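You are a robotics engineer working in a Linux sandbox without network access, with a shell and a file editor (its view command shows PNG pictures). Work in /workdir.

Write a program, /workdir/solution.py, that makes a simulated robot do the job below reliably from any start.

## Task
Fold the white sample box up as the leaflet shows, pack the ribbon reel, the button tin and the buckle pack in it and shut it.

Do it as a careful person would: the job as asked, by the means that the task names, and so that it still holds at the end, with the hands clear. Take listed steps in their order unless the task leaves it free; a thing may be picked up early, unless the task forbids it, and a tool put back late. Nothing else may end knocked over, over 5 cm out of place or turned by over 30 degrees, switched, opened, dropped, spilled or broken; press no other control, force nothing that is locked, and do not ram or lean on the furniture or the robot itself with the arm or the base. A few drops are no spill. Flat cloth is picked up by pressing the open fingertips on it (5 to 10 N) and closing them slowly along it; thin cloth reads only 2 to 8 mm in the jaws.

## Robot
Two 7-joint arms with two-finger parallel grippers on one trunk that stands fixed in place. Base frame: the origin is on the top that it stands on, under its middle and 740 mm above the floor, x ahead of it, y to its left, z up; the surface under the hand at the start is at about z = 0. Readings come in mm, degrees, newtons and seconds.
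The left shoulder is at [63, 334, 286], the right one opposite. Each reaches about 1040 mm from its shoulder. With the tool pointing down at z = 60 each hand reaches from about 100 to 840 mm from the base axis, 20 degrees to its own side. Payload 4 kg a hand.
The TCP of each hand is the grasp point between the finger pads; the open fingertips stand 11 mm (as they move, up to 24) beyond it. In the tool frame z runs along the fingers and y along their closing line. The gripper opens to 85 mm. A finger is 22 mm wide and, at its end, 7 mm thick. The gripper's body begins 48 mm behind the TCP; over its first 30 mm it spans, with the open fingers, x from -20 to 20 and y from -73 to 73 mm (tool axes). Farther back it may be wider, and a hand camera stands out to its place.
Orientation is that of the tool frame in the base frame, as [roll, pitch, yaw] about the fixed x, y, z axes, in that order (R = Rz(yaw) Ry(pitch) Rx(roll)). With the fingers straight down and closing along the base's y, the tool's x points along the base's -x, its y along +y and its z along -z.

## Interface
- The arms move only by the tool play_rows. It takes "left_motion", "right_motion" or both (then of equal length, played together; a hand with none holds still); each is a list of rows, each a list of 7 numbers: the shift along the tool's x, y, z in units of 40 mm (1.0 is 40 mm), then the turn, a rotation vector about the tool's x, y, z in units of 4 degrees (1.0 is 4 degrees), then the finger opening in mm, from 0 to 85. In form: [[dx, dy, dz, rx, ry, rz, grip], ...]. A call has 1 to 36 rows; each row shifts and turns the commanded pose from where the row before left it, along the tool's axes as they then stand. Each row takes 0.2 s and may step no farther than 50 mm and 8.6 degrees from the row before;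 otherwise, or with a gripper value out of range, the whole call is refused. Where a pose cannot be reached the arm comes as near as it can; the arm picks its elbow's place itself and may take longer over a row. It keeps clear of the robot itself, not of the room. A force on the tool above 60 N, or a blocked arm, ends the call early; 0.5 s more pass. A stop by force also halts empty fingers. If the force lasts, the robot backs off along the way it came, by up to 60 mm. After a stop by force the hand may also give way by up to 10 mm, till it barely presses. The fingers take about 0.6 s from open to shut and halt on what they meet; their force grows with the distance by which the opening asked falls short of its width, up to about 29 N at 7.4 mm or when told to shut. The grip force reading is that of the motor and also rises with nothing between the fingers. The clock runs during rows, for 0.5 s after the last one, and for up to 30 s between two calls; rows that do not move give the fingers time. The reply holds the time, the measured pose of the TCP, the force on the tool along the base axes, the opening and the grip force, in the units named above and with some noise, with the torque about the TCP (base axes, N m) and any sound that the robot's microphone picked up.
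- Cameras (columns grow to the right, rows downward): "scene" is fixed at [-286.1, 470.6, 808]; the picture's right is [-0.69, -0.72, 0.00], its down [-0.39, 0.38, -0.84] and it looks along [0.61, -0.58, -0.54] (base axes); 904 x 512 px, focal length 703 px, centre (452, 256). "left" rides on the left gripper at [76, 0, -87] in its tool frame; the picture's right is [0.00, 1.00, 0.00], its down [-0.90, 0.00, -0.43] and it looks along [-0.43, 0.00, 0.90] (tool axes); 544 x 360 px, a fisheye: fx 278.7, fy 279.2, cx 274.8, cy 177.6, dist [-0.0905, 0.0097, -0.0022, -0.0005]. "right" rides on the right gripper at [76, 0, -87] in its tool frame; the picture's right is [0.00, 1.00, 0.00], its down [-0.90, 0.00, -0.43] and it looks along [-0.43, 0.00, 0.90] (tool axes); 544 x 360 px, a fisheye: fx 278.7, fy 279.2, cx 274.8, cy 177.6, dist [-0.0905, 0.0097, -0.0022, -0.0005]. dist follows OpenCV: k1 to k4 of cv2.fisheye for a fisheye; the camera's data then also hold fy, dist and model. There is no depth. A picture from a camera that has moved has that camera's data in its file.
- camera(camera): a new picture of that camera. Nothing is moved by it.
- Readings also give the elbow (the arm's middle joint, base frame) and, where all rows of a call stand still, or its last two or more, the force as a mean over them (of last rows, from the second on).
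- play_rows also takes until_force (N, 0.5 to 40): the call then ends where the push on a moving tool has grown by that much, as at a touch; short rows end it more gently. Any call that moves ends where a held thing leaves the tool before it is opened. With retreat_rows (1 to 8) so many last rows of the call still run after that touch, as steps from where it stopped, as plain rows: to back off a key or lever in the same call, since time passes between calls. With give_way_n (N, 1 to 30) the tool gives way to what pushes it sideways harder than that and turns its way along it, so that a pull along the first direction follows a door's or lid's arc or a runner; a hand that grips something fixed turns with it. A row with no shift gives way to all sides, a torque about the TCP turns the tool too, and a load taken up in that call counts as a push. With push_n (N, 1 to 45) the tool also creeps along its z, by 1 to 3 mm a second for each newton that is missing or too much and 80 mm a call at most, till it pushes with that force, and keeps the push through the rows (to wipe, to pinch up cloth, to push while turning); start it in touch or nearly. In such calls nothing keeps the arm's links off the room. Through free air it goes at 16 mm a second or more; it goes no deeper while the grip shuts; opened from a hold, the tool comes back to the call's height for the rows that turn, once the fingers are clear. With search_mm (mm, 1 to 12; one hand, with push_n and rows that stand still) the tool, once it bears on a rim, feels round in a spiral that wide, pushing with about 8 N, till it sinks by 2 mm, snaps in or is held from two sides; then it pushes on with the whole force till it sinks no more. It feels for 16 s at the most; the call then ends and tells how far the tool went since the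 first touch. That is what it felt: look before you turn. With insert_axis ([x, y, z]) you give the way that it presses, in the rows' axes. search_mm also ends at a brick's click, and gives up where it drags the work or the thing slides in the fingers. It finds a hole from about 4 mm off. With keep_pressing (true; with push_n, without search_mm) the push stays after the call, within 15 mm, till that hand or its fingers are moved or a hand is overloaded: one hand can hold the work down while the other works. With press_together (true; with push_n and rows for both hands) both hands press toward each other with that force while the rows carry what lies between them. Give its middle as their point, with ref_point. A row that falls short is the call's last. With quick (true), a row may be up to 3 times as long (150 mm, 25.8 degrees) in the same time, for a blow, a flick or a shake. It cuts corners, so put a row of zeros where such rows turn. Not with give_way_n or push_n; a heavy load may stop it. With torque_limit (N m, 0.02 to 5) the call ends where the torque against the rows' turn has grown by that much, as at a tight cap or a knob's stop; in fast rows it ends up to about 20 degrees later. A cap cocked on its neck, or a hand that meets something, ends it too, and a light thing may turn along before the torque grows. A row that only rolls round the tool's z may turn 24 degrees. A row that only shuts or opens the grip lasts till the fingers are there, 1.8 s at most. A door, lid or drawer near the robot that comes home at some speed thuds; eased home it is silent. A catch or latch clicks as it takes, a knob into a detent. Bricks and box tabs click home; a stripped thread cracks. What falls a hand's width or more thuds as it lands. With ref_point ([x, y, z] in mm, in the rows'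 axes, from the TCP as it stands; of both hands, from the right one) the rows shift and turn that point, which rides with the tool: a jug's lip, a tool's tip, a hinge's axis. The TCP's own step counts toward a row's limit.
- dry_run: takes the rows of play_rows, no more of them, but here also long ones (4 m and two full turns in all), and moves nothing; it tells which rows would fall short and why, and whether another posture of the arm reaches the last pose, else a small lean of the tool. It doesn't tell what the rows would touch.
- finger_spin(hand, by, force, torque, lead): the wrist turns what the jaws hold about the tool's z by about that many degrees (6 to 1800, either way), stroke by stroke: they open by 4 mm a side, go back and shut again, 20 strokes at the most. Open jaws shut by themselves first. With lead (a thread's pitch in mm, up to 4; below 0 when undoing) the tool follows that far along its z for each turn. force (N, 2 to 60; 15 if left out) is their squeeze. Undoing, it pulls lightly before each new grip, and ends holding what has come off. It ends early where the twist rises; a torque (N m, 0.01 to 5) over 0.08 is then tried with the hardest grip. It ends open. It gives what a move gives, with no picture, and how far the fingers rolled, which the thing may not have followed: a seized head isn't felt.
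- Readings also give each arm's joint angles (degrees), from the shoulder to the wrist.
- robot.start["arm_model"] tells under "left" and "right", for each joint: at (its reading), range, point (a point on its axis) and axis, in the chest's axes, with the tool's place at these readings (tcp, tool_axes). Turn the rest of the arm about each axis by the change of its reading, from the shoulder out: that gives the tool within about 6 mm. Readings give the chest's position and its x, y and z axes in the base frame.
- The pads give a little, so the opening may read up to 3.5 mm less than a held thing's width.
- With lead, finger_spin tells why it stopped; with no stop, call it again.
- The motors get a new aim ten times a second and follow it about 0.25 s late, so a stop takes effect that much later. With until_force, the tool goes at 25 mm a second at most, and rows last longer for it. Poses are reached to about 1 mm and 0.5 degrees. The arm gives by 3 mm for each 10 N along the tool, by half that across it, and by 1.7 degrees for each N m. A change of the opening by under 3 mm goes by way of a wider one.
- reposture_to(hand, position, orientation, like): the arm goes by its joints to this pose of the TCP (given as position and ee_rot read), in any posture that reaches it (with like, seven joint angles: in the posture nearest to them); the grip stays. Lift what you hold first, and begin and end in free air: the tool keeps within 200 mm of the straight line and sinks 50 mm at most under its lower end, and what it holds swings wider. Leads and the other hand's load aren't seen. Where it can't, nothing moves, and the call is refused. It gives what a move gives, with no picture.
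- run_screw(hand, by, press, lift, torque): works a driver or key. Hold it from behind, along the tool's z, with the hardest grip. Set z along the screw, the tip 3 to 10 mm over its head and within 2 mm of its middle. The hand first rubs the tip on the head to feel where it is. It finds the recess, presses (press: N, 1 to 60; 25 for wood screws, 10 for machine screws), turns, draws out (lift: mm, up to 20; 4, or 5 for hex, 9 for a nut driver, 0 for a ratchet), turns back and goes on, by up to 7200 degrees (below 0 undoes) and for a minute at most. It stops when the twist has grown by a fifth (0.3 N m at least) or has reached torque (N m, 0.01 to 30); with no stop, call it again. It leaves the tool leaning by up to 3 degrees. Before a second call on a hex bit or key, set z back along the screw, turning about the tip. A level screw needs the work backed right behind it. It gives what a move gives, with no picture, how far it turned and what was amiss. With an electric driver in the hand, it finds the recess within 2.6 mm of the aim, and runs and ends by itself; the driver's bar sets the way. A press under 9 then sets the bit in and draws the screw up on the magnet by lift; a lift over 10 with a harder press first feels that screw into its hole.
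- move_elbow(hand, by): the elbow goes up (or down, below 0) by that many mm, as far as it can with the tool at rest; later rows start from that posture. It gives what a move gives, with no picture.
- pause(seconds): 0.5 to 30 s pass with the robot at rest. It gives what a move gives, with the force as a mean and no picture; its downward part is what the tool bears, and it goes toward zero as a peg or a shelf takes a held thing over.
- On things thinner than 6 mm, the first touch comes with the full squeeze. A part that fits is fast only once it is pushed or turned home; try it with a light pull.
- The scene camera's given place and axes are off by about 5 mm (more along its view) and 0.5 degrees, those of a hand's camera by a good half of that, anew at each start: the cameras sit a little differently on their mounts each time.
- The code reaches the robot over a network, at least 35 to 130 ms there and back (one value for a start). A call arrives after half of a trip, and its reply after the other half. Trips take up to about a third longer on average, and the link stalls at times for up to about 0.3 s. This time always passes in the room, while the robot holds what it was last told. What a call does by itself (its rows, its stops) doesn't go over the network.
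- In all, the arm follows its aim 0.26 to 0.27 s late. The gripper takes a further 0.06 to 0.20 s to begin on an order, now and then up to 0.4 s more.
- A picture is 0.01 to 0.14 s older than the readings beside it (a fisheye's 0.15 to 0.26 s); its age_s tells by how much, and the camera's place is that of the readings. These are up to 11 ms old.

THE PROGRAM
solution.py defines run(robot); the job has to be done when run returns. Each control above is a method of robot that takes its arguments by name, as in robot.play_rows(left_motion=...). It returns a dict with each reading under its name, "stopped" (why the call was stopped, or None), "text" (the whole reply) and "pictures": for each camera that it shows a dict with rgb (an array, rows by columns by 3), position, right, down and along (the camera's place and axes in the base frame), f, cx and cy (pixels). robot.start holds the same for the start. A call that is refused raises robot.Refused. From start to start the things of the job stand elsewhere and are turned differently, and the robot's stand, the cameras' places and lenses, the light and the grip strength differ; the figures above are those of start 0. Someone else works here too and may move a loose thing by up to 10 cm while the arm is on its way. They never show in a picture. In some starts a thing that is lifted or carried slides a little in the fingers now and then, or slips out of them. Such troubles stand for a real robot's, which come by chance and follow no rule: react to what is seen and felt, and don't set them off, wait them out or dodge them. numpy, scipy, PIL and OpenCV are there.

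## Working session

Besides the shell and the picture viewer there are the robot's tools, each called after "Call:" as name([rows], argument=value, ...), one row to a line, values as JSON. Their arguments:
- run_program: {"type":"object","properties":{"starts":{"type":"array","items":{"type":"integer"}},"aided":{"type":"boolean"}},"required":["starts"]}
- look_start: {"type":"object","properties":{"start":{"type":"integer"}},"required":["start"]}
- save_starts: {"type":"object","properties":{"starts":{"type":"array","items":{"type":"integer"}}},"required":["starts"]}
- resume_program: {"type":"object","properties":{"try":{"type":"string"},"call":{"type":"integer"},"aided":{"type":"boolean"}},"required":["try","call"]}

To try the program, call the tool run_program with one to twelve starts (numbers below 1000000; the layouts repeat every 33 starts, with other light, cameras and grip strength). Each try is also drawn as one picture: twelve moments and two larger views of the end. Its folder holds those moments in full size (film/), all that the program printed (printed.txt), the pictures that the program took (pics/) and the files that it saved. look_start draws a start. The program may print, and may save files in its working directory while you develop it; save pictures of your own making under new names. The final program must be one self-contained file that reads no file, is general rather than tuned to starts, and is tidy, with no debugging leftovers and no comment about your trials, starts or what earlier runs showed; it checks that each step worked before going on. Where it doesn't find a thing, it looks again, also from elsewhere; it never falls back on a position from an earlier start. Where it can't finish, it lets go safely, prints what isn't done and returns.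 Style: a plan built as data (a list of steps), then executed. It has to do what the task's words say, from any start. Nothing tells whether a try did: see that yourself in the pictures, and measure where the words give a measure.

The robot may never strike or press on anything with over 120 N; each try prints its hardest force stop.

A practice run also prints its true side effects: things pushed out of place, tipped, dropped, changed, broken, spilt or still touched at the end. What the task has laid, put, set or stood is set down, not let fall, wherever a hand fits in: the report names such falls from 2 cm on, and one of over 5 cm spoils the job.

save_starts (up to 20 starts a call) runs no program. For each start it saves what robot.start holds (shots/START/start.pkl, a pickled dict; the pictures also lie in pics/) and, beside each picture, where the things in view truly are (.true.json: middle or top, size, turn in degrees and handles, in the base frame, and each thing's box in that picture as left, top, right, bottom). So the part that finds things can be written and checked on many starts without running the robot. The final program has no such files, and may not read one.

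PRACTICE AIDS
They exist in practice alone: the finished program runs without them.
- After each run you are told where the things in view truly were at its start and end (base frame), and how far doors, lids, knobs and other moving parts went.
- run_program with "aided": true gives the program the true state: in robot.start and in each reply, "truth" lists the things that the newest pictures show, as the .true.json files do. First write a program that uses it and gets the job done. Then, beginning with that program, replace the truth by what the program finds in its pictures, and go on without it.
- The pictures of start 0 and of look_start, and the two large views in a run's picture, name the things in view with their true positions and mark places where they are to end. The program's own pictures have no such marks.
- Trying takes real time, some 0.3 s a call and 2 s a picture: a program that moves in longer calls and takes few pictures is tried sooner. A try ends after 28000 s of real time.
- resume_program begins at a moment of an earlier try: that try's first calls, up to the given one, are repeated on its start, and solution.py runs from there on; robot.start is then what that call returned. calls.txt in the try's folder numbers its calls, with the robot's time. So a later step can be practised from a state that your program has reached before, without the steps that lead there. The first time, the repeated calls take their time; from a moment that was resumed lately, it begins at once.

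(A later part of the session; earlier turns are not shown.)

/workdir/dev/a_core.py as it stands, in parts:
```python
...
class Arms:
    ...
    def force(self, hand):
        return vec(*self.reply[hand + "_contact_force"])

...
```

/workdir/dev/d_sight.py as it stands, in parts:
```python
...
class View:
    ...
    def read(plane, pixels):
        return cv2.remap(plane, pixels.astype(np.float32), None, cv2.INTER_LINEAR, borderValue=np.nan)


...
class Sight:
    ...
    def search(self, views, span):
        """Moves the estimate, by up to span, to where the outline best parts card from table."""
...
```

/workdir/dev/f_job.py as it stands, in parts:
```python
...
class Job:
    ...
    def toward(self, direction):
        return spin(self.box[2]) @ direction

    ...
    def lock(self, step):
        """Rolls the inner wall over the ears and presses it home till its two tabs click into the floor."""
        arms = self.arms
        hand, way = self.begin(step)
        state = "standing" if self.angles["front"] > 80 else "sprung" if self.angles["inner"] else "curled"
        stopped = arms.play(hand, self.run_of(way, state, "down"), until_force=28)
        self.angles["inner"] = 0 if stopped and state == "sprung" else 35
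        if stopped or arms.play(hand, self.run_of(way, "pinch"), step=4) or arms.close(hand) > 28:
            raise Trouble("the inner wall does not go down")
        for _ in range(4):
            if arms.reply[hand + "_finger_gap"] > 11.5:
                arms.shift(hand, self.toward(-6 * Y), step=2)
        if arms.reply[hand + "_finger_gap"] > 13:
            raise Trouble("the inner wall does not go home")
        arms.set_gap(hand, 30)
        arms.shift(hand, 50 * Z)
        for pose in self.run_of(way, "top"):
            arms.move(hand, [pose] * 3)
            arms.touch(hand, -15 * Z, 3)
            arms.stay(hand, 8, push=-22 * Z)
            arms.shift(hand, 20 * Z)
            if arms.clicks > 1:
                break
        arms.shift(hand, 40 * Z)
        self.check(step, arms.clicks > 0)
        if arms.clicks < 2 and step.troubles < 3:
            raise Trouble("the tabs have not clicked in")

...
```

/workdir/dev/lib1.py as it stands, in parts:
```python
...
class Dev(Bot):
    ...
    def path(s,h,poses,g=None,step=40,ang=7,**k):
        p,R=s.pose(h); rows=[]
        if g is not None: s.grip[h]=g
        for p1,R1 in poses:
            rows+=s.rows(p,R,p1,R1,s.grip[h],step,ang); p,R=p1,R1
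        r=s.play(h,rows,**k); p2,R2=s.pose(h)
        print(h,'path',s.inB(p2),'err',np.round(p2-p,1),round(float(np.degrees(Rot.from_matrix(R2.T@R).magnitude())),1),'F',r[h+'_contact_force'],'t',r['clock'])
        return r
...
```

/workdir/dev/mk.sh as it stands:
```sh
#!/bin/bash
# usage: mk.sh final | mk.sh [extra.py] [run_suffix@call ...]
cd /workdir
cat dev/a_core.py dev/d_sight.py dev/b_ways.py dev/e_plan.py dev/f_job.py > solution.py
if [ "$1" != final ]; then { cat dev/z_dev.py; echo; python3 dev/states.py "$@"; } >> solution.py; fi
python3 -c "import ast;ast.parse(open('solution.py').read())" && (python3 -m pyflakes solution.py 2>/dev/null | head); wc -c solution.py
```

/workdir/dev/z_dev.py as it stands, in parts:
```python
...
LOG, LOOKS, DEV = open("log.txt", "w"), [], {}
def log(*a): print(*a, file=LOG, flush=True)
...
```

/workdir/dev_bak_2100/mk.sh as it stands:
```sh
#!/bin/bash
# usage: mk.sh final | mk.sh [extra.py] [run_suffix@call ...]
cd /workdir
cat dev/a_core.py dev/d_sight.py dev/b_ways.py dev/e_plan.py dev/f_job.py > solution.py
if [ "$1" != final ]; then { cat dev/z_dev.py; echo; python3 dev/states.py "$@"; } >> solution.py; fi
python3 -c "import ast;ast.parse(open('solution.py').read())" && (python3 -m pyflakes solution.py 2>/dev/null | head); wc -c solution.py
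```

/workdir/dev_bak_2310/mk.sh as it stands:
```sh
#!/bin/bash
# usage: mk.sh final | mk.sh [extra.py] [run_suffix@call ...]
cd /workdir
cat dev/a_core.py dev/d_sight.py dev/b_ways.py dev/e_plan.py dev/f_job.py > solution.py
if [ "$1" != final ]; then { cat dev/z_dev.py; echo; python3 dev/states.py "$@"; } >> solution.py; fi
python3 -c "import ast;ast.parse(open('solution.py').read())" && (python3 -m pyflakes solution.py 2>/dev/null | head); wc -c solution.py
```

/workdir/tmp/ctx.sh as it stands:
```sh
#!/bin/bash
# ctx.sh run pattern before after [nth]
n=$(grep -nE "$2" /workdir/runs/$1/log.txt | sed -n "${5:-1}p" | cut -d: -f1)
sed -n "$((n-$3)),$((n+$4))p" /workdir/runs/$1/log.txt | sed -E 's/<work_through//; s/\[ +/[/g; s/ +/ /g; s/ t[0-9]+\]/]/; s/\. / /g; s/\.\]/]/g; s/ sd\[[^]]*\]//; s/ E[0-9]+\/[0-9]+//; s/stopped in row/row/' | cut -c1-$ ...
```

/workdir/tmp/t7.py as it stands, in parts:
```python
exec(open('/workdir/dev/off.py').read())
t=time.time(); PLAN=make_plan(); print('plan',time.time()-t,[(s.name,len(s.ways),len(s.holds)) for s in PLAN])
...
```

```bash
cd /workdir; W=170 tmp/ctx.sh 090_start100 'Trouble the right wing' 20 0 | grep -v "search\|reach"; W=170 tmp/ctx.sh 090_start100 'Trouble the right wing' 17 0 2 | grep -v "search\|reach"; W=170 tmp/ctx.sh 090_start99 'Trouble the buckle' 9 0
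```

```text
 favours 0.91
 fit@285 share 0.76 n333 moved[0.9 1.7 -0.5] ERR[-0.8 -0.3 0.3] 
== fold: right wing at call 285, box [441.2 -213.3 205.3]
 [286] travel<go R[118 255 136.2] F[0.2 -0.4 -1.1] g60 H28 | 
 fit@289 share 0.79 n370 moved[-0.1 0 -0.1] ERR[-0.9 -0.3 0.3] 
 [291] move<begin R[117.8 256.8 45.2] F[0 -0.1 -0.5] g60 H27 | 
 [293] touch<lift_edge R[112.7 255.9 21.6] F[-0 0.1 0.1] g60 H28 touch | 
 [294] lift_edge<fold R[105.7 255.8 20.8] F[6.7 -0.3 3.7] g61 H28 | 
 [295] lift_edge<fold R[103.9 256.9 20.5] F[10.7 1.6 3.1] g62 H28 | 
 [296] lift_edge<fold R[103.6 257.1 20.4] F[12.9 2.3 3.6] g62 H29 | 
 [297] move<lift_edge R[80 255.7 53.7] F[0.4 0.9 -0.3] g60 H27 | 
 [298] pause<fold R[80.1 255.8 53.6] F[0.1 -0 0 ] g60 H28 | 
 [299] move<fold R[97.8 255.2 67.7] F[-0 0.1 -0.6] g60 H27 | 
 [300] move<fold R[114.5 257.6 24.5] F[-0.2 1.3 0.9] g60 H27 | 
 [301] move<fold R[47.2 255.4 33.7] F[0.4 0.1 1.1] g36 H28 | 
 [302] move<fold R[47.6 255.8 34.4] F[0.2 0.4 0.2] g36 H28 | 
 [303] pause<resisted R[47.4 255.8 34.6] F[0 -0.1 -0 ] g36 H28 | 
 [304] move<let_set R[88.3 255.1 88.5] F[0.4 0.2 -0.2] g36 H28 | 
 favours -0.88
!! fold: Trouble the right wing has not stayed where it should

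 [368] touch<lift_edge R[113.5 256.2 21.5] F[-0.5 0.8 -0.4] g61 H28 touch | 
 [369] lift_edge<fold R[104.7 256 20.8] F[6.6 0.4 2.4] g62 H28 | 
 [370] lift_edge<fold R[103.8 256.4 20.3] F[11.1 1.2 2.6] g63 H28 | 
 [371] lift_edge<fold R[103.2 256.6 20.4] F[10.8 -0 4.4] g63 H28 | 
 [372] lift_edge<fold R[101.9 257.1 20.2] F[11 1.9 4.4] g63 H28 | 
 [373] lift_edge<fold R[100.6 257.5 20.1] F[11.2 2.2 4.5] g63 H28 | 
 [374] lift_edge<fold R[99.6 257.9 20.2] F[11.1 2.4 5.3] g63 H27 | 
 [375] move<lift_edge R[74.9 256.1 53.1] F[0.2 0 0.3] g60 H28 | 
 [376] pause<fold R[74.9 256.3 53.6] F[0.1 -0.1 -0.1] g60 H28 | 
 [377] move<fold R[98.9 255.5 68.1] F[0.3 -0.1 0.4] g60 H28 | 
 [378] move<fold R[114.9 256.3 24.2] F[0.3 0.5 -0.7] g60 H28 | 
 [379] move<fold R[46.9 255.9 33.8] F[-0.1 0.3 -1.3] g36 H28 | 
 [380] move<fold R[46.9 256 34.1] F[0 -0.1 0 ] g36 H28 | 
 [381] pause<resisted R[46.9 256 34 ] F[0.2 0.1 0.1] g36 H28 | 
 [382] move<let_set R[86.9 256.4 90 ] F[0 1 -0.2] g36 H28 | 
 favours -0.71
!! fold: Trouble the right wing has not stayed where it should

 [475] travel<go R[-150.9 -345.1 133.9] F[-0.1 0.9 -0.2] g66 | 
 [476] raise_elbow<travel | 
 [477] move<reach R[-151.6 -342.1 133.6] F[0.2 -0.1 0.7] g66 | 
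 find buckle pack@478 [668 -491 44] score 0.82 true [667.0, -488.0, 18.0] yaw 43.0 tilt 0
 [479] move<pick_up R[-154.3 -339.3 104 ] F[-0.1 0 0.5] g66 | 
 [480] move<reach R[-151.1 -341.6 60.4] F[-0.5 0.2 -0.2] g66 | 
 [481] move<reach R[-153.3 -341.9 61 ] F[-0.2 -0.4 0.4] g66 | 
 [482] pick_up<pack R[-154.2 -341.3 32.4] F[0.7 0.6 0.3] g66 | 
 [483] close<pick_up R[-153.9 -341.4 32.7] F[0.2 -0.1 0.3] g0 | 
!! pack: Trouble the buckle pack is not in the fingers
```

```bash
cd /workdir; W=170 tmp/ctx.sh 090_start131 'Trouble the tabs' 34 0 | grep -v "search\|reach"; W=170 tmp/ctx.sh 090_start131 'Trouble the tabs' 32 0 2 | grep -v "search\|reach\|move<lock"
```

```text
 favours 0.98
 fit@223 share 0.67 n183 moved[-0.6 0.1 0.2] ERR[-0.8 -0.1 0.2] top:53/41
 fit@223 share 0.68 n181 moved[-0.8 0.6 0.1] ERR[-0.8 -0.3 0.3] top:53/41
 fit@223 share 0.68 n183 moved[-0.8 1 0.1] ERR[-0.8 0.1 0.2] top:53/41
== lock: front at call 223, box [422.2 -142.1 -140.8]
 [224] travel<go L[0.4 -177.8 221.4] F[0.3 0.1 -0.4] g50 H37 | 
 fit@227 share 0.51 n295 moved[0.8 0.4 0.2] ERR[-0 -0.7 0.5] top:53/41
 fit@227 share 0.51 n297 moved[0.3 1.6 -0.3] ERR[-0 -0.7 0.5] top:53/41
 fit@227 share 0.51 n297 moved[0.5 1.1 -0.3] ERR[-0 -0.7 0.5] top:53/41
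 [229] move<begin L[-1.6 -179.7 130.7] F[-0.1 0.6 0 ] g50 H37 | 
 [230] lock L[-0.3 -70 24.9] F[0.1 0.2 4.4] g38 H36 | lfe=92 ls=91 inner=48 top=98 front=90 rfe=92 rs=91
 [231] lock L[-0.2 -80.9 27.1] F[-0.7 3.8 2.7] g17 H38 | lfe=90 inner=97 top=74 rfe=90
 [232] close<lock L[0 -83.8 27.1] F[-0.2 0.9 4.4] g11 H37 | inner=109 top=70
 [233] set_gap<lock L[-0 -83.9 27.3] F[0 0.1 0.1] g30 H38 | 
 [234] lock L[-0.1 -84.9 76.2] F[0 1.1 0.6] g30 H37 | 
 [235] move<lock L[-0.5 -79.9 88.2] F[-0.3 0.2 0.8] g0 H38 | 
 [236] touch<lock L[0.1 -78.8 79.9] F[0.1 0.2 0.2] g0 H37 touch | 
 [237] stay<lock L[0.1 -77.7 78.3] F[-0.4 -4.3 18.5] g0 H37 | 
 [238] lock L[-0 -80.5 86.2] F[-0.2 -1.3 -1 ] g0 H38 | 
 [239] move<lock L[-45.3 -78.3 88.2] F[-0.9 -0.3 -0.1] g0 H37 | 
 [240] touch<lock L[-45.4 -78 80 ] F[0.3 -1.2 0.8] g0 H38 touch | 
 [241] stay<lock L[-45.4 -73 74.3] F[-0.1 -1.5 15.8] g0 H38 | 
 [242] lock L[-44.4 -78.2 80.6] F[0.2 -0.2 0 ] g0 H38 | 
 [243] move<lock L[45.5 -81.3 88.5] F[0.5 0.2 -0 ] g0 H37 | 
 [244] touch<lock L[43.9 -79.7 80.1] F[-0.4 -1 1 ] g0 H37 touch | 
 [245] stay<lock L[44.3 -77.8 78.4] F[-1.7 -4.6 18.6] g0 H37 | 
 [246] lock L[44.7 -80.6 86.2] F[0.1 0.2 0.1] g0 H38 | 
 [247] lock L[46 -79.9 125.4] F[0.4 -0.2 -1 ] g0 H37 | 
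 favours 0.96
 fit@250 share 0.80 n128 moved[-0.4 0.2 0.2] ERR[-0.4 -0.5 0.6] top:90/70 inner:90/108
!! lock: Trouble the tabs have not clicked in

 fit@276 share 0.70 n273 moved[-0.2 0.2 0 ] ERR[-0.8 0.3 0.6] top:90/52 inner:90/65
 likeliest {} true {'front': 52}
 fit@276 share 0.69 n274 moved[-0.5 0.2 0.2] ERR[-0.8 0.3 0.6] top:90/52 inner:90/65
 [278] move<begin L[-2.6 -180.7 130.9] F[-0.8 0.1 -0.7] g50 H37 | 
 [279] lock L[2.3 -69.8 27.7] F[-0.8 -3.3 3.5] g37 H38 | inner=79 top=65 front=87 rfe=90
 [280] lock L[1.8 -82.8 26.9] F[2.7 -3.2 5.7] g11 H37 | inner=109 top=70 front=90
 [281] close<lock L[1.7 -83 26.8] F[2.9 -2 5.4] g10 H38 | 
 [282] set_gap<lock L[1.6 -83.3 27 ] F[0.2 0 0.1] g29 H37 | 
 [283] lock L[-0.7 -85 75.8] F[-0.4 -1.1 0.1] g29 H37 | 
 [285] touch<lock L[0.3 -79.7 80 ] F[-0.2 -1.2 1.2] g0 H38 touch | 
 [286] stay<lock L[0.2 -76.9 78.3] F[-0.7 -5.4 18.7] g0 H36 | 
 [287] lock L[0.2 -79.1 85.1] F[-0.4 0.5 -1.1] g0 H38 | 
 [289] touch<lock L[-45.1 -78.8 80 ] F[0.1 -1.4 1.4] g0 H38 touch | 
 [290] stay<lock L[-44.9 -76.7 78.2] F[-0.3 -5 18.3] g0 H36 | 
 [291] lock L[-44.7 -77.7 85.8] F[0.1 0.2 -1.2] g0 H37 | 
 [293] touch<lock L[44.4 -79.5 80 ] F[0.8 -2.1 0.5] g0 H38 touch | 
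 [294] stay<lock L[44.4 -78.1 79 ] F[-1.1 -5 18.9] g0 H37 | 
 [295] lock L[44.5 -80.1 85.6] F[0.4 -0.2 0.4] g0 H37 | 
 [296] lock L[44.4 -80.7 127.9] F[0.3 -0.8 -0.3] g0 H37 | 
 favours 0.96
 likeliest {} true {'front': 90}
 fit@299 share 0.65 n208 moved[0.4 -0.4 -0.1] ERR[-0.3 0 0.5] top:90/70 inner:90/108
 likeliest {} true {'front': 90}
 fit@299 share 0.66 n209 moved[-0.4 -0.7 0.2] ERR[-0.3 0 0.5] top:90/70 inner:90/108
 likeliest {} true {'front': 90}
 fit@299 share 0.66 n208 moved[-0.2 -1.1 0.2] ERR[-0.2 0.1 0.5] top:90/70 inner:90/108
!! lock: Trouble the tabs have not clicked in
```

```bash
cd /workdir; cat > tmp/ls1.py <<'EOF'
import glob, re, sys
for f in sorted(sum([glob.glob(f'/workdir/runs/{r}_*/log.txt') for r in sys.argv[1:]], [])):
    L = open(f).read().split('\n'); st = {}; out = None
    for l in L:
        for n, v in re.findall(r' (top|inner|front)=(-?\d+)', l): st[n] = v
        if l.startswith('== ') or l.startswith('!! '):
            if out: print(out, '->', st.get('top'), st.get('inner'), l[8:34] if l.startswith('!!') else 'ok')
            out = f.split('/')[3] if l.startswith('== lock') else None
        if out:
            if 'ERR' in l: err = re.search(r'ERR(\[.*?\])', l)[1]
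            if 'move<begin' in l: out += ' e' + re.sub(r' +', ' ', err)
            if 'close<lock' in l:
                m = re.search(r'[LR]\[(.*?)\] F\[(.*?)\] g(\d+)', l)
                out += f" close y,z={m[1].split()[1:]} F={m[2].split()[1:]} g{m[3]} t{st['top']} i{st['inner']}".replace("'", "")
            if 'stay<lock' in l: out += ' P'
            if 'HEARD' in l: out += ' c' * l.count('click')
EOF
python3 tmp/ls1.py 085 086 090 | cut -c1-170
```

```text
085_start75 e[ 0.4 0.2 -0.1] close y,z=[-85., 27.8] F=[8.6, 0.5] g9 t72 i108 c c P -> 94 85 ok
085_start76 e[ 0.4 -0.5 0.1] close y,z=[-83.7, 27.1] F=[4.5, 2.5] g10 t72 i109 c c P -> 94 85 ok
085_start78 e[ 0.1 -0.3 0.1] close y,z=[-83.9, 27.1] F=[6.2, 6.3] g10 t72 i109 c c P -> 91 88 ok
085_start80 e[1. 0.2 0.3] close y,z=[-84.7, 27.8] F=[6.1, 2.3] g10 t71 i109 c c P -> 93 87 ok
085_start82 e[-0.2 1.2 -0.2] close y,z=[-83.9, 27.3] F=[4.3, 2.4] g9 t72 i108 c c P -> 90 90 ok
085_start83 e[-1. -1.6 0.4] close y,z=[-82.9, 26.6] F=[2.9, 9.5] g10 t57 i122 P P P -> 30 67  Trouble the front has not
085_start83 e[-0.4 0.3 -0.3] close y,z=[-84.4, 26.8] F=[4., 3.3] g10 t58 i123 P P P -> 31 70  Trouble the front has not
085_start83 e[-0.7 0.3 0.2] close y,z=[-84.1, 26.8] F=[2.7, 0.4] g10 t58 i123 P P P -> 32 71  Trouble the front has not
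085_start83 e[-0.2 -3.7 0.2] close y,z=[-84.4, 26.7] F=[4.4, 2.4] g10 t58 i121 P P P -> 32 72  Trouble the front has not
085_start83 e[-1.2 0.3 0.3] close y,z=[-82.9, 24.4] F=[-6.3, 4.6] g51 t38 i80 -> 38 80  Trouble the inner wall do
085_start83 e[-1.3 0.5 -0.6] close y,z=[-84.1, 26.7] F=[0.4, 5.9] g9 t58 i123 P P P -> 32 73  Trouble the front has not
085_start86 e[-0.5 0.6 0.3] close y,z=[-86.7, 27.5] F=[2.8, 4.2] g9 t71 i109 c c P -> 94 85 ok
085_start87 e[-0.5 1. -0. ] close y,z=[-83.4, 27.6] F=[10.9, 0.4] g10 t72 i108 c c P -> 93 86 ok
085_start88 e[ 1.6 -0.5 0. ] close y,z=[-82.9, 27.4] F=[7.5, 1.] g10 t72 i108 c c P -> 90 89 ok
085_start93 e[0.2 0.4 0. ] close y,z=[-83.2, 27.2] F=[6.6, 2.1] g10 t72 i108 c c P -> 94 85 ok
085_start97 e[ 1.3 -0.7 0. ] close y,z=[-79.1, 26.3] F=[5., 7.3] g23 t86 i78 P P P -> 70 108  Trouble the tabs have not
085_start97 e[-0. -1. 0.1] close y,z=[-83.7, 26.9] F=[1.9, 0.1] g10 t72 i108 c c P -> 88 91 ok
086_start77 e[-0.7 0.3 0.4] close y,z=[-83.8, 27.6] F=[5.9, 2.5] g10 t72 i109 c c P -> 94 85 ok
086_start79 e[-0.4 -0.5 0.1] close y,z=[-83.1, 27.2] F=[7.5, 2.5] g10 t72 i108 c c P -> 94 85 ok
086_start81 e[-1.3 -1.1 0. ] close y,z=[-82.9, 27.8] F=[5., 0.6] g10 t70 i109 c c P -> 94 85 ok
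086_start83 e[-1.4 0.2 0.2] close y,z=[-84.8, 27.1] F=[4.8, 5.2] g10 t71 i109 c c P -> 92 87 ok
086_start84 e[ 0.2 -1.8 0.2] close y,z=[-81.3, 26.7] F=[7.6, 5.1] g15 t72 i101 c c P -> 91 88 ok
086_start85 e[ 0.7 0.3 -0.1] close y,z=[-84.1, 26.7] F=[4.2, 6.4] g10 t71 i109 c c P -> 93 86 ok
086_start89 e[ 0. -0.1 0. ] close y,z=[-84.7, 27.] F=[2.9, 9.2] g10 t70 i110 c c P -> 91 89 ok
086_start90 e[-0.4 -0.1 -0.5] close y,z=[-83.7, 27.] F=[5.7, 2.6] g10 t72 i108 c c P -> 94 85 ok
086_start94 e[-0.1 0.9 -0.5] close y,z=[-83., 27.4] F=[7.5, 1.8] g10 t72 i109 c c P -> 94 85 ok
086_start95 e[0. 1.7 0.3] close y,z=[-83.9, 26.7] F=[5.4, 0.9] g10 t58 i121 P P P -> 29 66  Trouble the front has not
086_start95 e[-0.2 1.8 0.2] close y,z=[-82.5, 26.8] F=[7., 0.5] g10 t57 i123 P P P -> 30 70  Trouble the front has not
086_start95 e[-0.6 1.9 0.3] close y,z=[-84.5, 26.8] F=[4.7, 2.] g10 t56 i122 P P P -> 31 71  Trouble the front has not
086_start95 e[ 0.2 2.1 -0.6] close y,z=[-85.7, 26.7] F=[4.8, 0.7] g10 t58 i122 P P P -> 32 72  Trouble the front has not
086_start95 e[ 0.9 2.2 -0.2] close y,z=[-83.8, 26.7] F=[7., 0.6] g12 t54 i123 P P P -> 32 72  Trouble the front has not
086_start95 e[0.4 2.3 0.3] close y,z=[-83.2, 26.9] F=[4.9, 1.3] g10 t58 i122 P P P -> 32 72  Trouble the front has not
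086_start96 e[-1.1 0.2 -0.5] close y,z=[-82.3, 26.9] F=[6.8, 7.8] g16 t73 i98 c c P -> 92 87 ok
086_start98 e[-0.7 -0.1 -0.3] close y,z=[-84.3, 26.9] F=[-1.3, 5.5] g9 t70 i109 P P P -> 70 109  Trouble the tabs have not
086_start98 e[ 0.7 -0.9 -0.2] close y,z=[-82.4, 26.8] F=[7.6, 9.5] g9 t72 i107 c c P -> 86 93 ok
090_start100 e[-0.2 -0.8 -0.2] close y,z=[-84.2, 26.9] F=[3.9, 3.8] g10 t71 i109 c c P -> 94 85 ok
090_start101 e[0.6 0.1 0.1] close y,z=[-84.3, 27.1] F=[6.6, 1.4] g10 t71 i109 c c P -> 94 85 ok
090_start102 e[-0.4 0.7 -0.2] close y,z=[-84.4, 27.4] F=[2.4, 5.] g10 t71 i109 c c P -> 94 85 ok
090_start108 e[ 0.1 0.9 -0.3] close y,z=[-85., 27.1] F=[3.7, 2.5] g9 t72 i108 c c P -> 90 89 ok
090_start109 e[-0.4 0.2 -0. ] close y,z=[-83.5, 27.2] F=[4.8, 3.8] g10 t71 i109 c c P -> 94 85 ok
090_start113 e[-0.6 1.7 -0.6] close y,z=[-85.4, 26.9] F=[2.1, 5.8] g10 t70 i110 c c P -> 94 85 ok
090_start116 e[1.5 0.7 0.2] close y,z=[-84.5, 26.6] F=[-0.9, 6.3] g9 t70 i109 c c P -> 92 87 ok
090_start121 e[ 0. -1.3 -0.3] close y,z=[-83.2, 27.] F=[4., 3.8] g10 t71 i109 c c P -> 93 86 ok
090_start128 e[-0.5 1.4 -0.1] close y,z=[-83.4, 27.6] F=[4.8, 2.5] g9 t72 i109 c c P -> 94 85 ok
090_start130 e[ 0.2 -0.4 0.2] close y,z=[-84.4, 26.8] F=[2.2, 6.3] g10 t70 i109 c c P -> 94 85 ok
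090_start131 e[-0. -0.7 0.5] close y,z=[-83.8, 27.1] F=[0.9, 4.4] g11 t70 i109 P P P -> 70 109  Trouble the tabs have not
090_start131 e[-0.8 0.3 0.6] close y,z=[-83., 26.8] F=[-2., 5.4] g10 t70 i109 P P P -> 70 109  Trouble the tabs have not
090_start131 e[-0.7 0.3 0.6] close y,z=[-82.8, 27.1] F=[5.3, 0.6] g10 t71 i109 c c P -> 92 87 ok
090_start99 e[ 0.2 -0.4 0.3] close y,z=[-81., 26.5] F=[6.6, 5.6] g17 t75 i96 c c P -> 89 90 ok
```

```bash
cd /workdir; for r in runs/086_* runs/090_*; do echo "$r $(grep -A3 'close<lock' $r/log.txt | grep -B3 -m1 HEARD | sed -E 's/ +/ /g; s/\[[0-9]+ t[0-9]+\]//; s/<work_through//; s/\| .*//; s/ H[0-9]+//; s/[LR]\[[^]]*\]//; s/HEARD.*/HEARD/' | tr '\n' ';' | cut -c1-200)"; done
```

```text
runs/086_start77 
runs/086_start79 
runs/086_start81 
runs/086_start83 
runs/086_start84 
runs/086_start85 
runs/086_start89 
runs/086_start90 
runs/086_start94 
runs/086_start95 
runs/086_start96 
runs/086_start98 
runs/090_start100 
runs/090_start101 
runs/090_start102 
runs/090_start108 
runs/090_start109 
runs/090_start113 
runs/090_start116 
runs/090_start121 
runs/090_start128 
runs/090_start130 
runs/090_start131 
runs/090_start99 
```

```bash
cd /workdir; for r in runs/086_start{77,84,89,98} runs/090_start{102,116,99}; do echo "$r"; grep -B5 -A1 -m1 HEARD $r/log.txt | sed -E 's/ +/ /g; s/\[[0-9]+ t[0-9]+\]//; s/<work_through//; s/ H[0-9]+//; s/HEARD [^|]*/HEARD /' | cut -c1-130; done
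```

```text
runs/086_start77
  lock L[ -0.4 -83.8 27.6] F[0.7 5.5 2.5] g10 | top=72 inner=109
  close<lock L[ -0.4 -83.8 27.6] F[1. 5.9 2.5] g10 | 
  set_gap<lock L[ -0.6 -83.7 27.9] F[-0.2 0.4 -0.3] g30 | top=76 inner=103
  lock L[ -0.3 -87.9 77. ] F[ 0.6 0. -1. ] g30 | 
  move<lock L[ 0. -79.5 87.7] F[ 0.3 0.1 -0.1] g0 | 
  touch<lock L[ -0.4 -78.7 78.6] F[0.7 0.2 1. ] g0 HEARD | top=81 inner=98
  stay<lock L[ -0.3 -78.4 76.6] F[ 2.9 2.5 19.1] g0 | top=94 inner=85
runs/086_start84
  close<lock R[ 0.5 -81.3 26.7] F[3.2 7.6 5.1] g15 | inner=101 top=72
  lock R[ 0.6 -84.1 26.6] F[ 2.3 12.7 4.9] g10 E64/33 | inner=110 top=70
  set_gap<lock R[ 0.6 -84.2 26.9] F[0. 0.5 0.1] g30 E61/33 | inner=103 top=76
  lock R[ 0.8 -90.7 77.6] F[0.4 0.5 0.6] g30 E61/50 | 
  move<lock R[ 0.1 -79.5 86.3] F[ 0. -0. 0.] g0 E61/48 | 
  touch<lock R[ 0.1 -79.7 78.9] F[1.1 0.7 0.6] g0 E61/48 HEARD | inner=98 top=82
  stay<lock R[ 0.1 -79.6 77.2] F[-2.9 3.2 19.9] g0 E61/49 | inner=88 top=91
runs/086_start89
  lock L[ -0.8 -84.7 27. ] F[0.4 2.3 8.7] g10 | top=70 inner=110
  close<lock L[ -0.8 -84.7 27. ] F[0.6 2.9 9.2] g10 | 
  set_gap<lock L[ -0.7 -84.6 27.2] F[0.1 0.2 0.2] g30 | top=76 inner=103
  lock L[ 0.5 -86.5 74.5] F[ 0.5 -0.1 0.5] g30 | 
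  move<lock L[ -0.8 -79.7 87.2] F[ 0.1 0. -0.2] g0 | 
  touch<lock L[ -1.1 -79. 78.9] F[-0.4 -1.2 1.2] g0 HEARD | top=81 inner=98
  stay<lock L[ -1.2 -78.7 75.8] F[ 1.1 4.4 18.7] g0 | top=91 inner=89
runs/086_start98
  lock R[ -0.6 -82.4 26.8] F[-3.2 7.2 10.1] g9 | top=72
  close<lock R[ -0.4 -82.4 26.8] F[-4.3 7.6 9.5] g9 | 
  set_gap<lock R[ -0.3 -82.7 26.4] F[-0.2 -0.2 -0.3] g30 | inner=105 top=74
  lock R[ 0.3 -84.8 73.4] F[-0.5 0.1 0. ] g30 | 
  move<lock R[ -0. -78.1 87.5] F[-0.5 -0.1 0.1] g0 | 
  touch<lock R[ -0.6 -79.1 78.8] F[ 0.1 -0.3 0.8] g0 HEARD | inner=98 top=81
  stay<lock R[ -0.4 -79. 77.7] F[-4.5 4.2 18.5] g0 | inner=93 top=86
runs/090_start102
  lock R[ -0.6 -84.4 27.4] F[0.2 2.1 5.1] g10 E47/66 | inner=109 top=71 lfe=90 rfe=90
  close<lock R[ -0.6 -84.4 27.4] F[-0.1 2.4 5. ] g10 E47/66 | 
  set_gap<lock R[ -0.5 -84.3 27.5] F[0.1 0.7 0.2] g30 E47/62 | inner=103 top=76
  lock R[ -0.9 -86.4 74. ] F[ 0.4 0.3 -0.4] g30 E47/68 | 
  move<lock R[ 0.6 -79. 87.3] F[0.1 0. 0.2] g0 E47/69 | 
  touch<lock R[ 0.5 -79. 78.7] F[-0.4 -0.2 0.4] g0 E47/67 HEARD | inner=97 top=82
  stay<lock R[ 0.5 -77.8 76.4] F[ 0.8 -4.7 17.6] g0 E47/68 | inner=85 top=94
runs/090_start116
  lock R[ 0.3 -84.3 26.7] F[ 1.8 -2.3 5.7] g11 | lfe=90 rfe=90 top=70 inner=109
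  close<lock R[ 0.2 -84.5 26.6] F[ 1.8 -0.9 6.3] g9 | 
  set_gap<lock R[ 0.2 -84.6 26.7] F[0.4 0.3 0.3] g30 | top=76 inner=104
  lock R[ -0.1 -86.1 75.1] F[-0.6 0.4 0.4] g30 | 
  move<lock R[ -0.7 -79.1 87.7] F[ 0.1 -0. 0.6] g0 E33/64 | 
  touch<lock R[ -1.1 -77.5 78.8] F[ 0.4 -0.2 0.2] g0 E33/65 HEARD | top=81 inner=98
  stay<lock R[ -0.1 -73.8 71.7] F[-3.5 3.1 16.1] g0 E33/64 | top=92 inner=87
runs/090_start99
  close<lock R[ -1.1 -81. 26.5] F[-1.9 6.6 5.6] g17 E69/15 | inner=96
  lock R[ -0.6 -85. 26.8] F[-2.1 11. 7.6] g11 E69/11 | inner=109 top=70
  set_gap<lock R[ -0.7 -85.2 27. ] F[-0.2 0. 0.3] g30 E69/11 | inner=103 top=76
  lock R[ -0.9 -92.2 77. ] F[ 0.2 -0.5 -0.2] g30 E69/12 | 
  move<lock R[ 1.2 -79.3 87.4] F[-0.5 0.3 0.1] g0 E69/14 | 
  touch<lock R[ 1.2 -79.3 78.8] F[-0.2 -0.5 0.3] g0 E69/10 HEARD | inner=98 top=81
  stay<lock R[ 1.2 -79.2 76.6] F[-2.9 3.9 18.6] g0 E69/10 | inner=90 top=89
```

```bash
cd /workdir; python3 - <<'EOF'
import sys; sys.path.insert(0,'/workdir/dev'); from ed import *
sub('f_job.py', '''            if arms.reply[hand + "_finger_gap"] > 11.5:
''', '''            if arms.reply[hand + "_finger_gap"] > 11.5 or arms.force(hand) @ self.toward(Y) < 4.5:
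''')
sub('f_job.py', '''        """Rolls the inner wall over the ears and presses it home till its two tabs click into the floor."""''',
'''        """Rolls the inner wall over the ears, draws its two tabs over their slots and presses till they click in."""''')
EOF
cat > dev/u_lock.py <<'EOF'
DEV["until"] = lambda job, todo: todo[0].stage > 4
EOF
dev/mk.sh dev/u_lock.py 090_start131@223
```

```text
243244 solution.py
```

Call:
resume_program(try="090_start131", call=223, aided=true)

```text
start 131: the program ran to its end; ended at 398 s after 33 calls; force stops 0; side effects: trim box is still touched; picture: runs/096_start131/film.png
truly, at the start (base frame, mm): white sample box middle [577.0, -276.0, 2.0], turned 34.0 degrees; ribbon reel middle [805.0, -451.0, 19.0], turned 130.0 degrees; white sample box inside top [576.0, -274.0, 3.0], turned 34.0 degrees; button tin middle [740.0, -506.0, 18.0], turned 130.0 degrees; buckle pack middle [666.0, -570.0, 18.0], turned 130.0 degrees; sample box leaflet middle [315.0, -514.0, 133.0], turned 146.0 degrees; white sample box left front ear middle [537.0, -437.0, 2.0], turned to -0.0 degrees (shut 90.0, open 0.0); white sample box right lid wing middle [547.0, -29.0, 2.0], turned to 0.0 degrees (shut 90.0, open 0.0); white sample box lid middle [455.0, -93.0, 2.0], turned to -0.0 degrees (shut 90.0, open 0.0); white sample box right back ear middle [617.0, -115.0, 2.0], turned to 0.0 degrees (shut 90.0, open 0.0); white sample box left side middle [475.0, -343.0, 2.0], turned to 0.0 degrees (shut 90.0, open 0.0); white sample box back wall middle [515.0, -182.0, 2.0], turned to -0.0 degrees (shut 90.0, open 0.0); white sample box lid flap middle [399.0, -8.0, 2.0], turned to 0.0 degrees (shut 90.0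, open 0.0); white sample box inner wall middle [670.0, -417.0, 2.0], turned to -0.0 degrees (shut 90.0, open 0.0); white sample box wall top middle [654.0, -394.0, 2.0], turned to -0.0 degrees (shut 90.0, open 0.0); white sample box front wall middle [638.0, -370.0, 2.0], turned to -0.0 degrees (shut 90.0, open 0.0)
truly, at the end (base frame, mm): white sample box middle [420.0, -142.0, 1.0], turned -141.0 degrees; white sample box inside top [421.0, -143.0, 3.0], turned -141.0 degrees; white sample box back wall middle [491.0, -229.0, 2.0], turned to 0.5 degrees (shut 90.0, open 0.0); white sample box wall top middle [367.0, -77.0, 52.0], turned to 94.5 degrees (shut 90.0, open 0.0); white sample box right back ear middle [421.0, -250.0, 27.0], turned to 88.0 degrees (shut 90.0, open 0.0); white sample box left back ear middle [525.0, -164.0, 27.0], turned to 89.1 degrees (shut 90.0, open 0.0); white sample box inner wall middle [369.0, -80.0, 27.0], turned to 84.7 degrees (shut 90.0, open 0.0); white sample box front wall middle [365.0, -75.0, 27.0], turned to 89.5 degrees (shut 90.0, open 0.0); white sample box right side middle [345.0, -203.0, 27.0], turned to 90.5 degrees (shut 90.0, open 0.0); white sample box left side middle [494.0, -81.0, 27.0], turned to 90.5 degrees (shut 90.0, open 0.0); white sample box lid middle [559.0, -312.0, 2.0], turned to -0.5 degrees (shut 90.0, open 0.0); white sample box right lid wing middle [474.0, -385.0, 2.0], turned to 0.0 degrees (shut 90.0, open 0.0); white sample box left lid wing middle [647.0, -244.0, 2.0], turned to 0.0 degrees (shut 90.0, open 0.0); white sample box lid flap middle [623.0, -391.0, 2.0], turned to 0.0 degrees (shut 90.0, open 0.0); sample box leaflet middle [315.0, -514.0, 133.0], turned 146.0 degrees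; trimmings board middle [733.0, -513.0, 5.0], turned 130.0 degrees
truly, parts that move: white sample box left front ear turns from 90 (shut) to 0 (open) degrees: -0 at the start, -74.3 to 144.3 on the way, 89.6 at the end; white sample box right lid wing turns from 90 (shut) to 0 (open) degrees: 0 at the start, 0 to 0 on the way, 0 at the end; white sample box lid turns from 90 (shut) to 0 (open) degrees: -0 at the start, -0.5 to -0 on the way, -0.5 at the end; white sample box right back ear turns from 90 (shut) to 0 (open) degrees: 0 at the start, -74.3 to 157.2 on the way, 88 at the end; white sample box left side turns from 90 (shut) to 0 (open) degrees: 0 at the start, 0 to 159.7 on the way, 90.5 at the end; white sample box back wall turns from 90 (shut) to 0 (open) degrees: -0 at the start, -0 to 0.5 on the way, 0.5 at the end; white sample box lid flap turns from 90 (shut) to 0 (open) degrees: 0 at the start, 0 to 0 on the way, 0 at the end; white sample box inner wall turns from 90 (shut) to 0 (open) degrees: -0 at the start, -1.6 to 109 on the way, 84.7 at the end
calls 256 t397 cpu7 slides 0 maxerr 1.4 short 0
```

```bash
cd /workdir; W=170 tmp/ctx.sh 096_start131 'move<begin' 0 14 | cut -c1-220
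```

```text
 [241] move<begin L[0.1 -178.4 130 ] F[0.1 -0.8 0.3] g49 H39 | 
 [242] lock L[1.2 -71.6 37.1] F[-0.2 0.3 -1.5] g37 H38 STOP row 13 (left hand): the held thing left the tool; the commanded pose is now the measured one | lfe=92 ls=90 in
 [243] lock L[0.5 -71.1 28.9] F[0.8 -1.7 3.4] g37 H39 | inner=48
 [244] lock L[0.4 -83.4 27.3] F[1.2 1.5 4.7] g14 H37 | lfe=90 inner=105 top=70 rfe=90
 [245] close<lock L[0.3 -84.4 27.3] F[1.1 0.6 5.6] g11 H38 | inner=109
 [246] lock L[0.4 -84.8 27.2] F[0 11.4 0.6] g10 H38 | 
 [247] set_gap<lock L[0.4 -84.8 27.4] F[-0.1 0.4 0.2] g30 H39 | inner=103 top=76
 [248] lock L[-0.4 -93.2 74.7] F[-0.1 0.1 -0.4] g30 H39 | 
 [249] move<lock L[-0.4 -78.6 86.8] F[-0.2 0.3 0.4] g0 H38 | 
 [250] touch<lock L[0.4 -77.8 79.1] F[0.2 -1.3 0.3] g0 H37 HEARD click, click touch | inner=98 top=81
 [251] stay<lock L[-0.2 -73.6 71.5] F[0.2 -1.3 15.1] g0 H38 | inner=85 top=94
 [252] lock L[0.2 -78.1 80.1] F[-0.4 0.9 -0.2] g0 H39 | 
 [253] lock L[-0.1 -76.4 121.2] F[0.9 -0.8 0.1] g0 H38 | 
 favours 0.91
 fit@256 share 0.81 n118 moved[-1.8 0.2 -0.1] ERR[-0.9 -0.2 0.2] 
```

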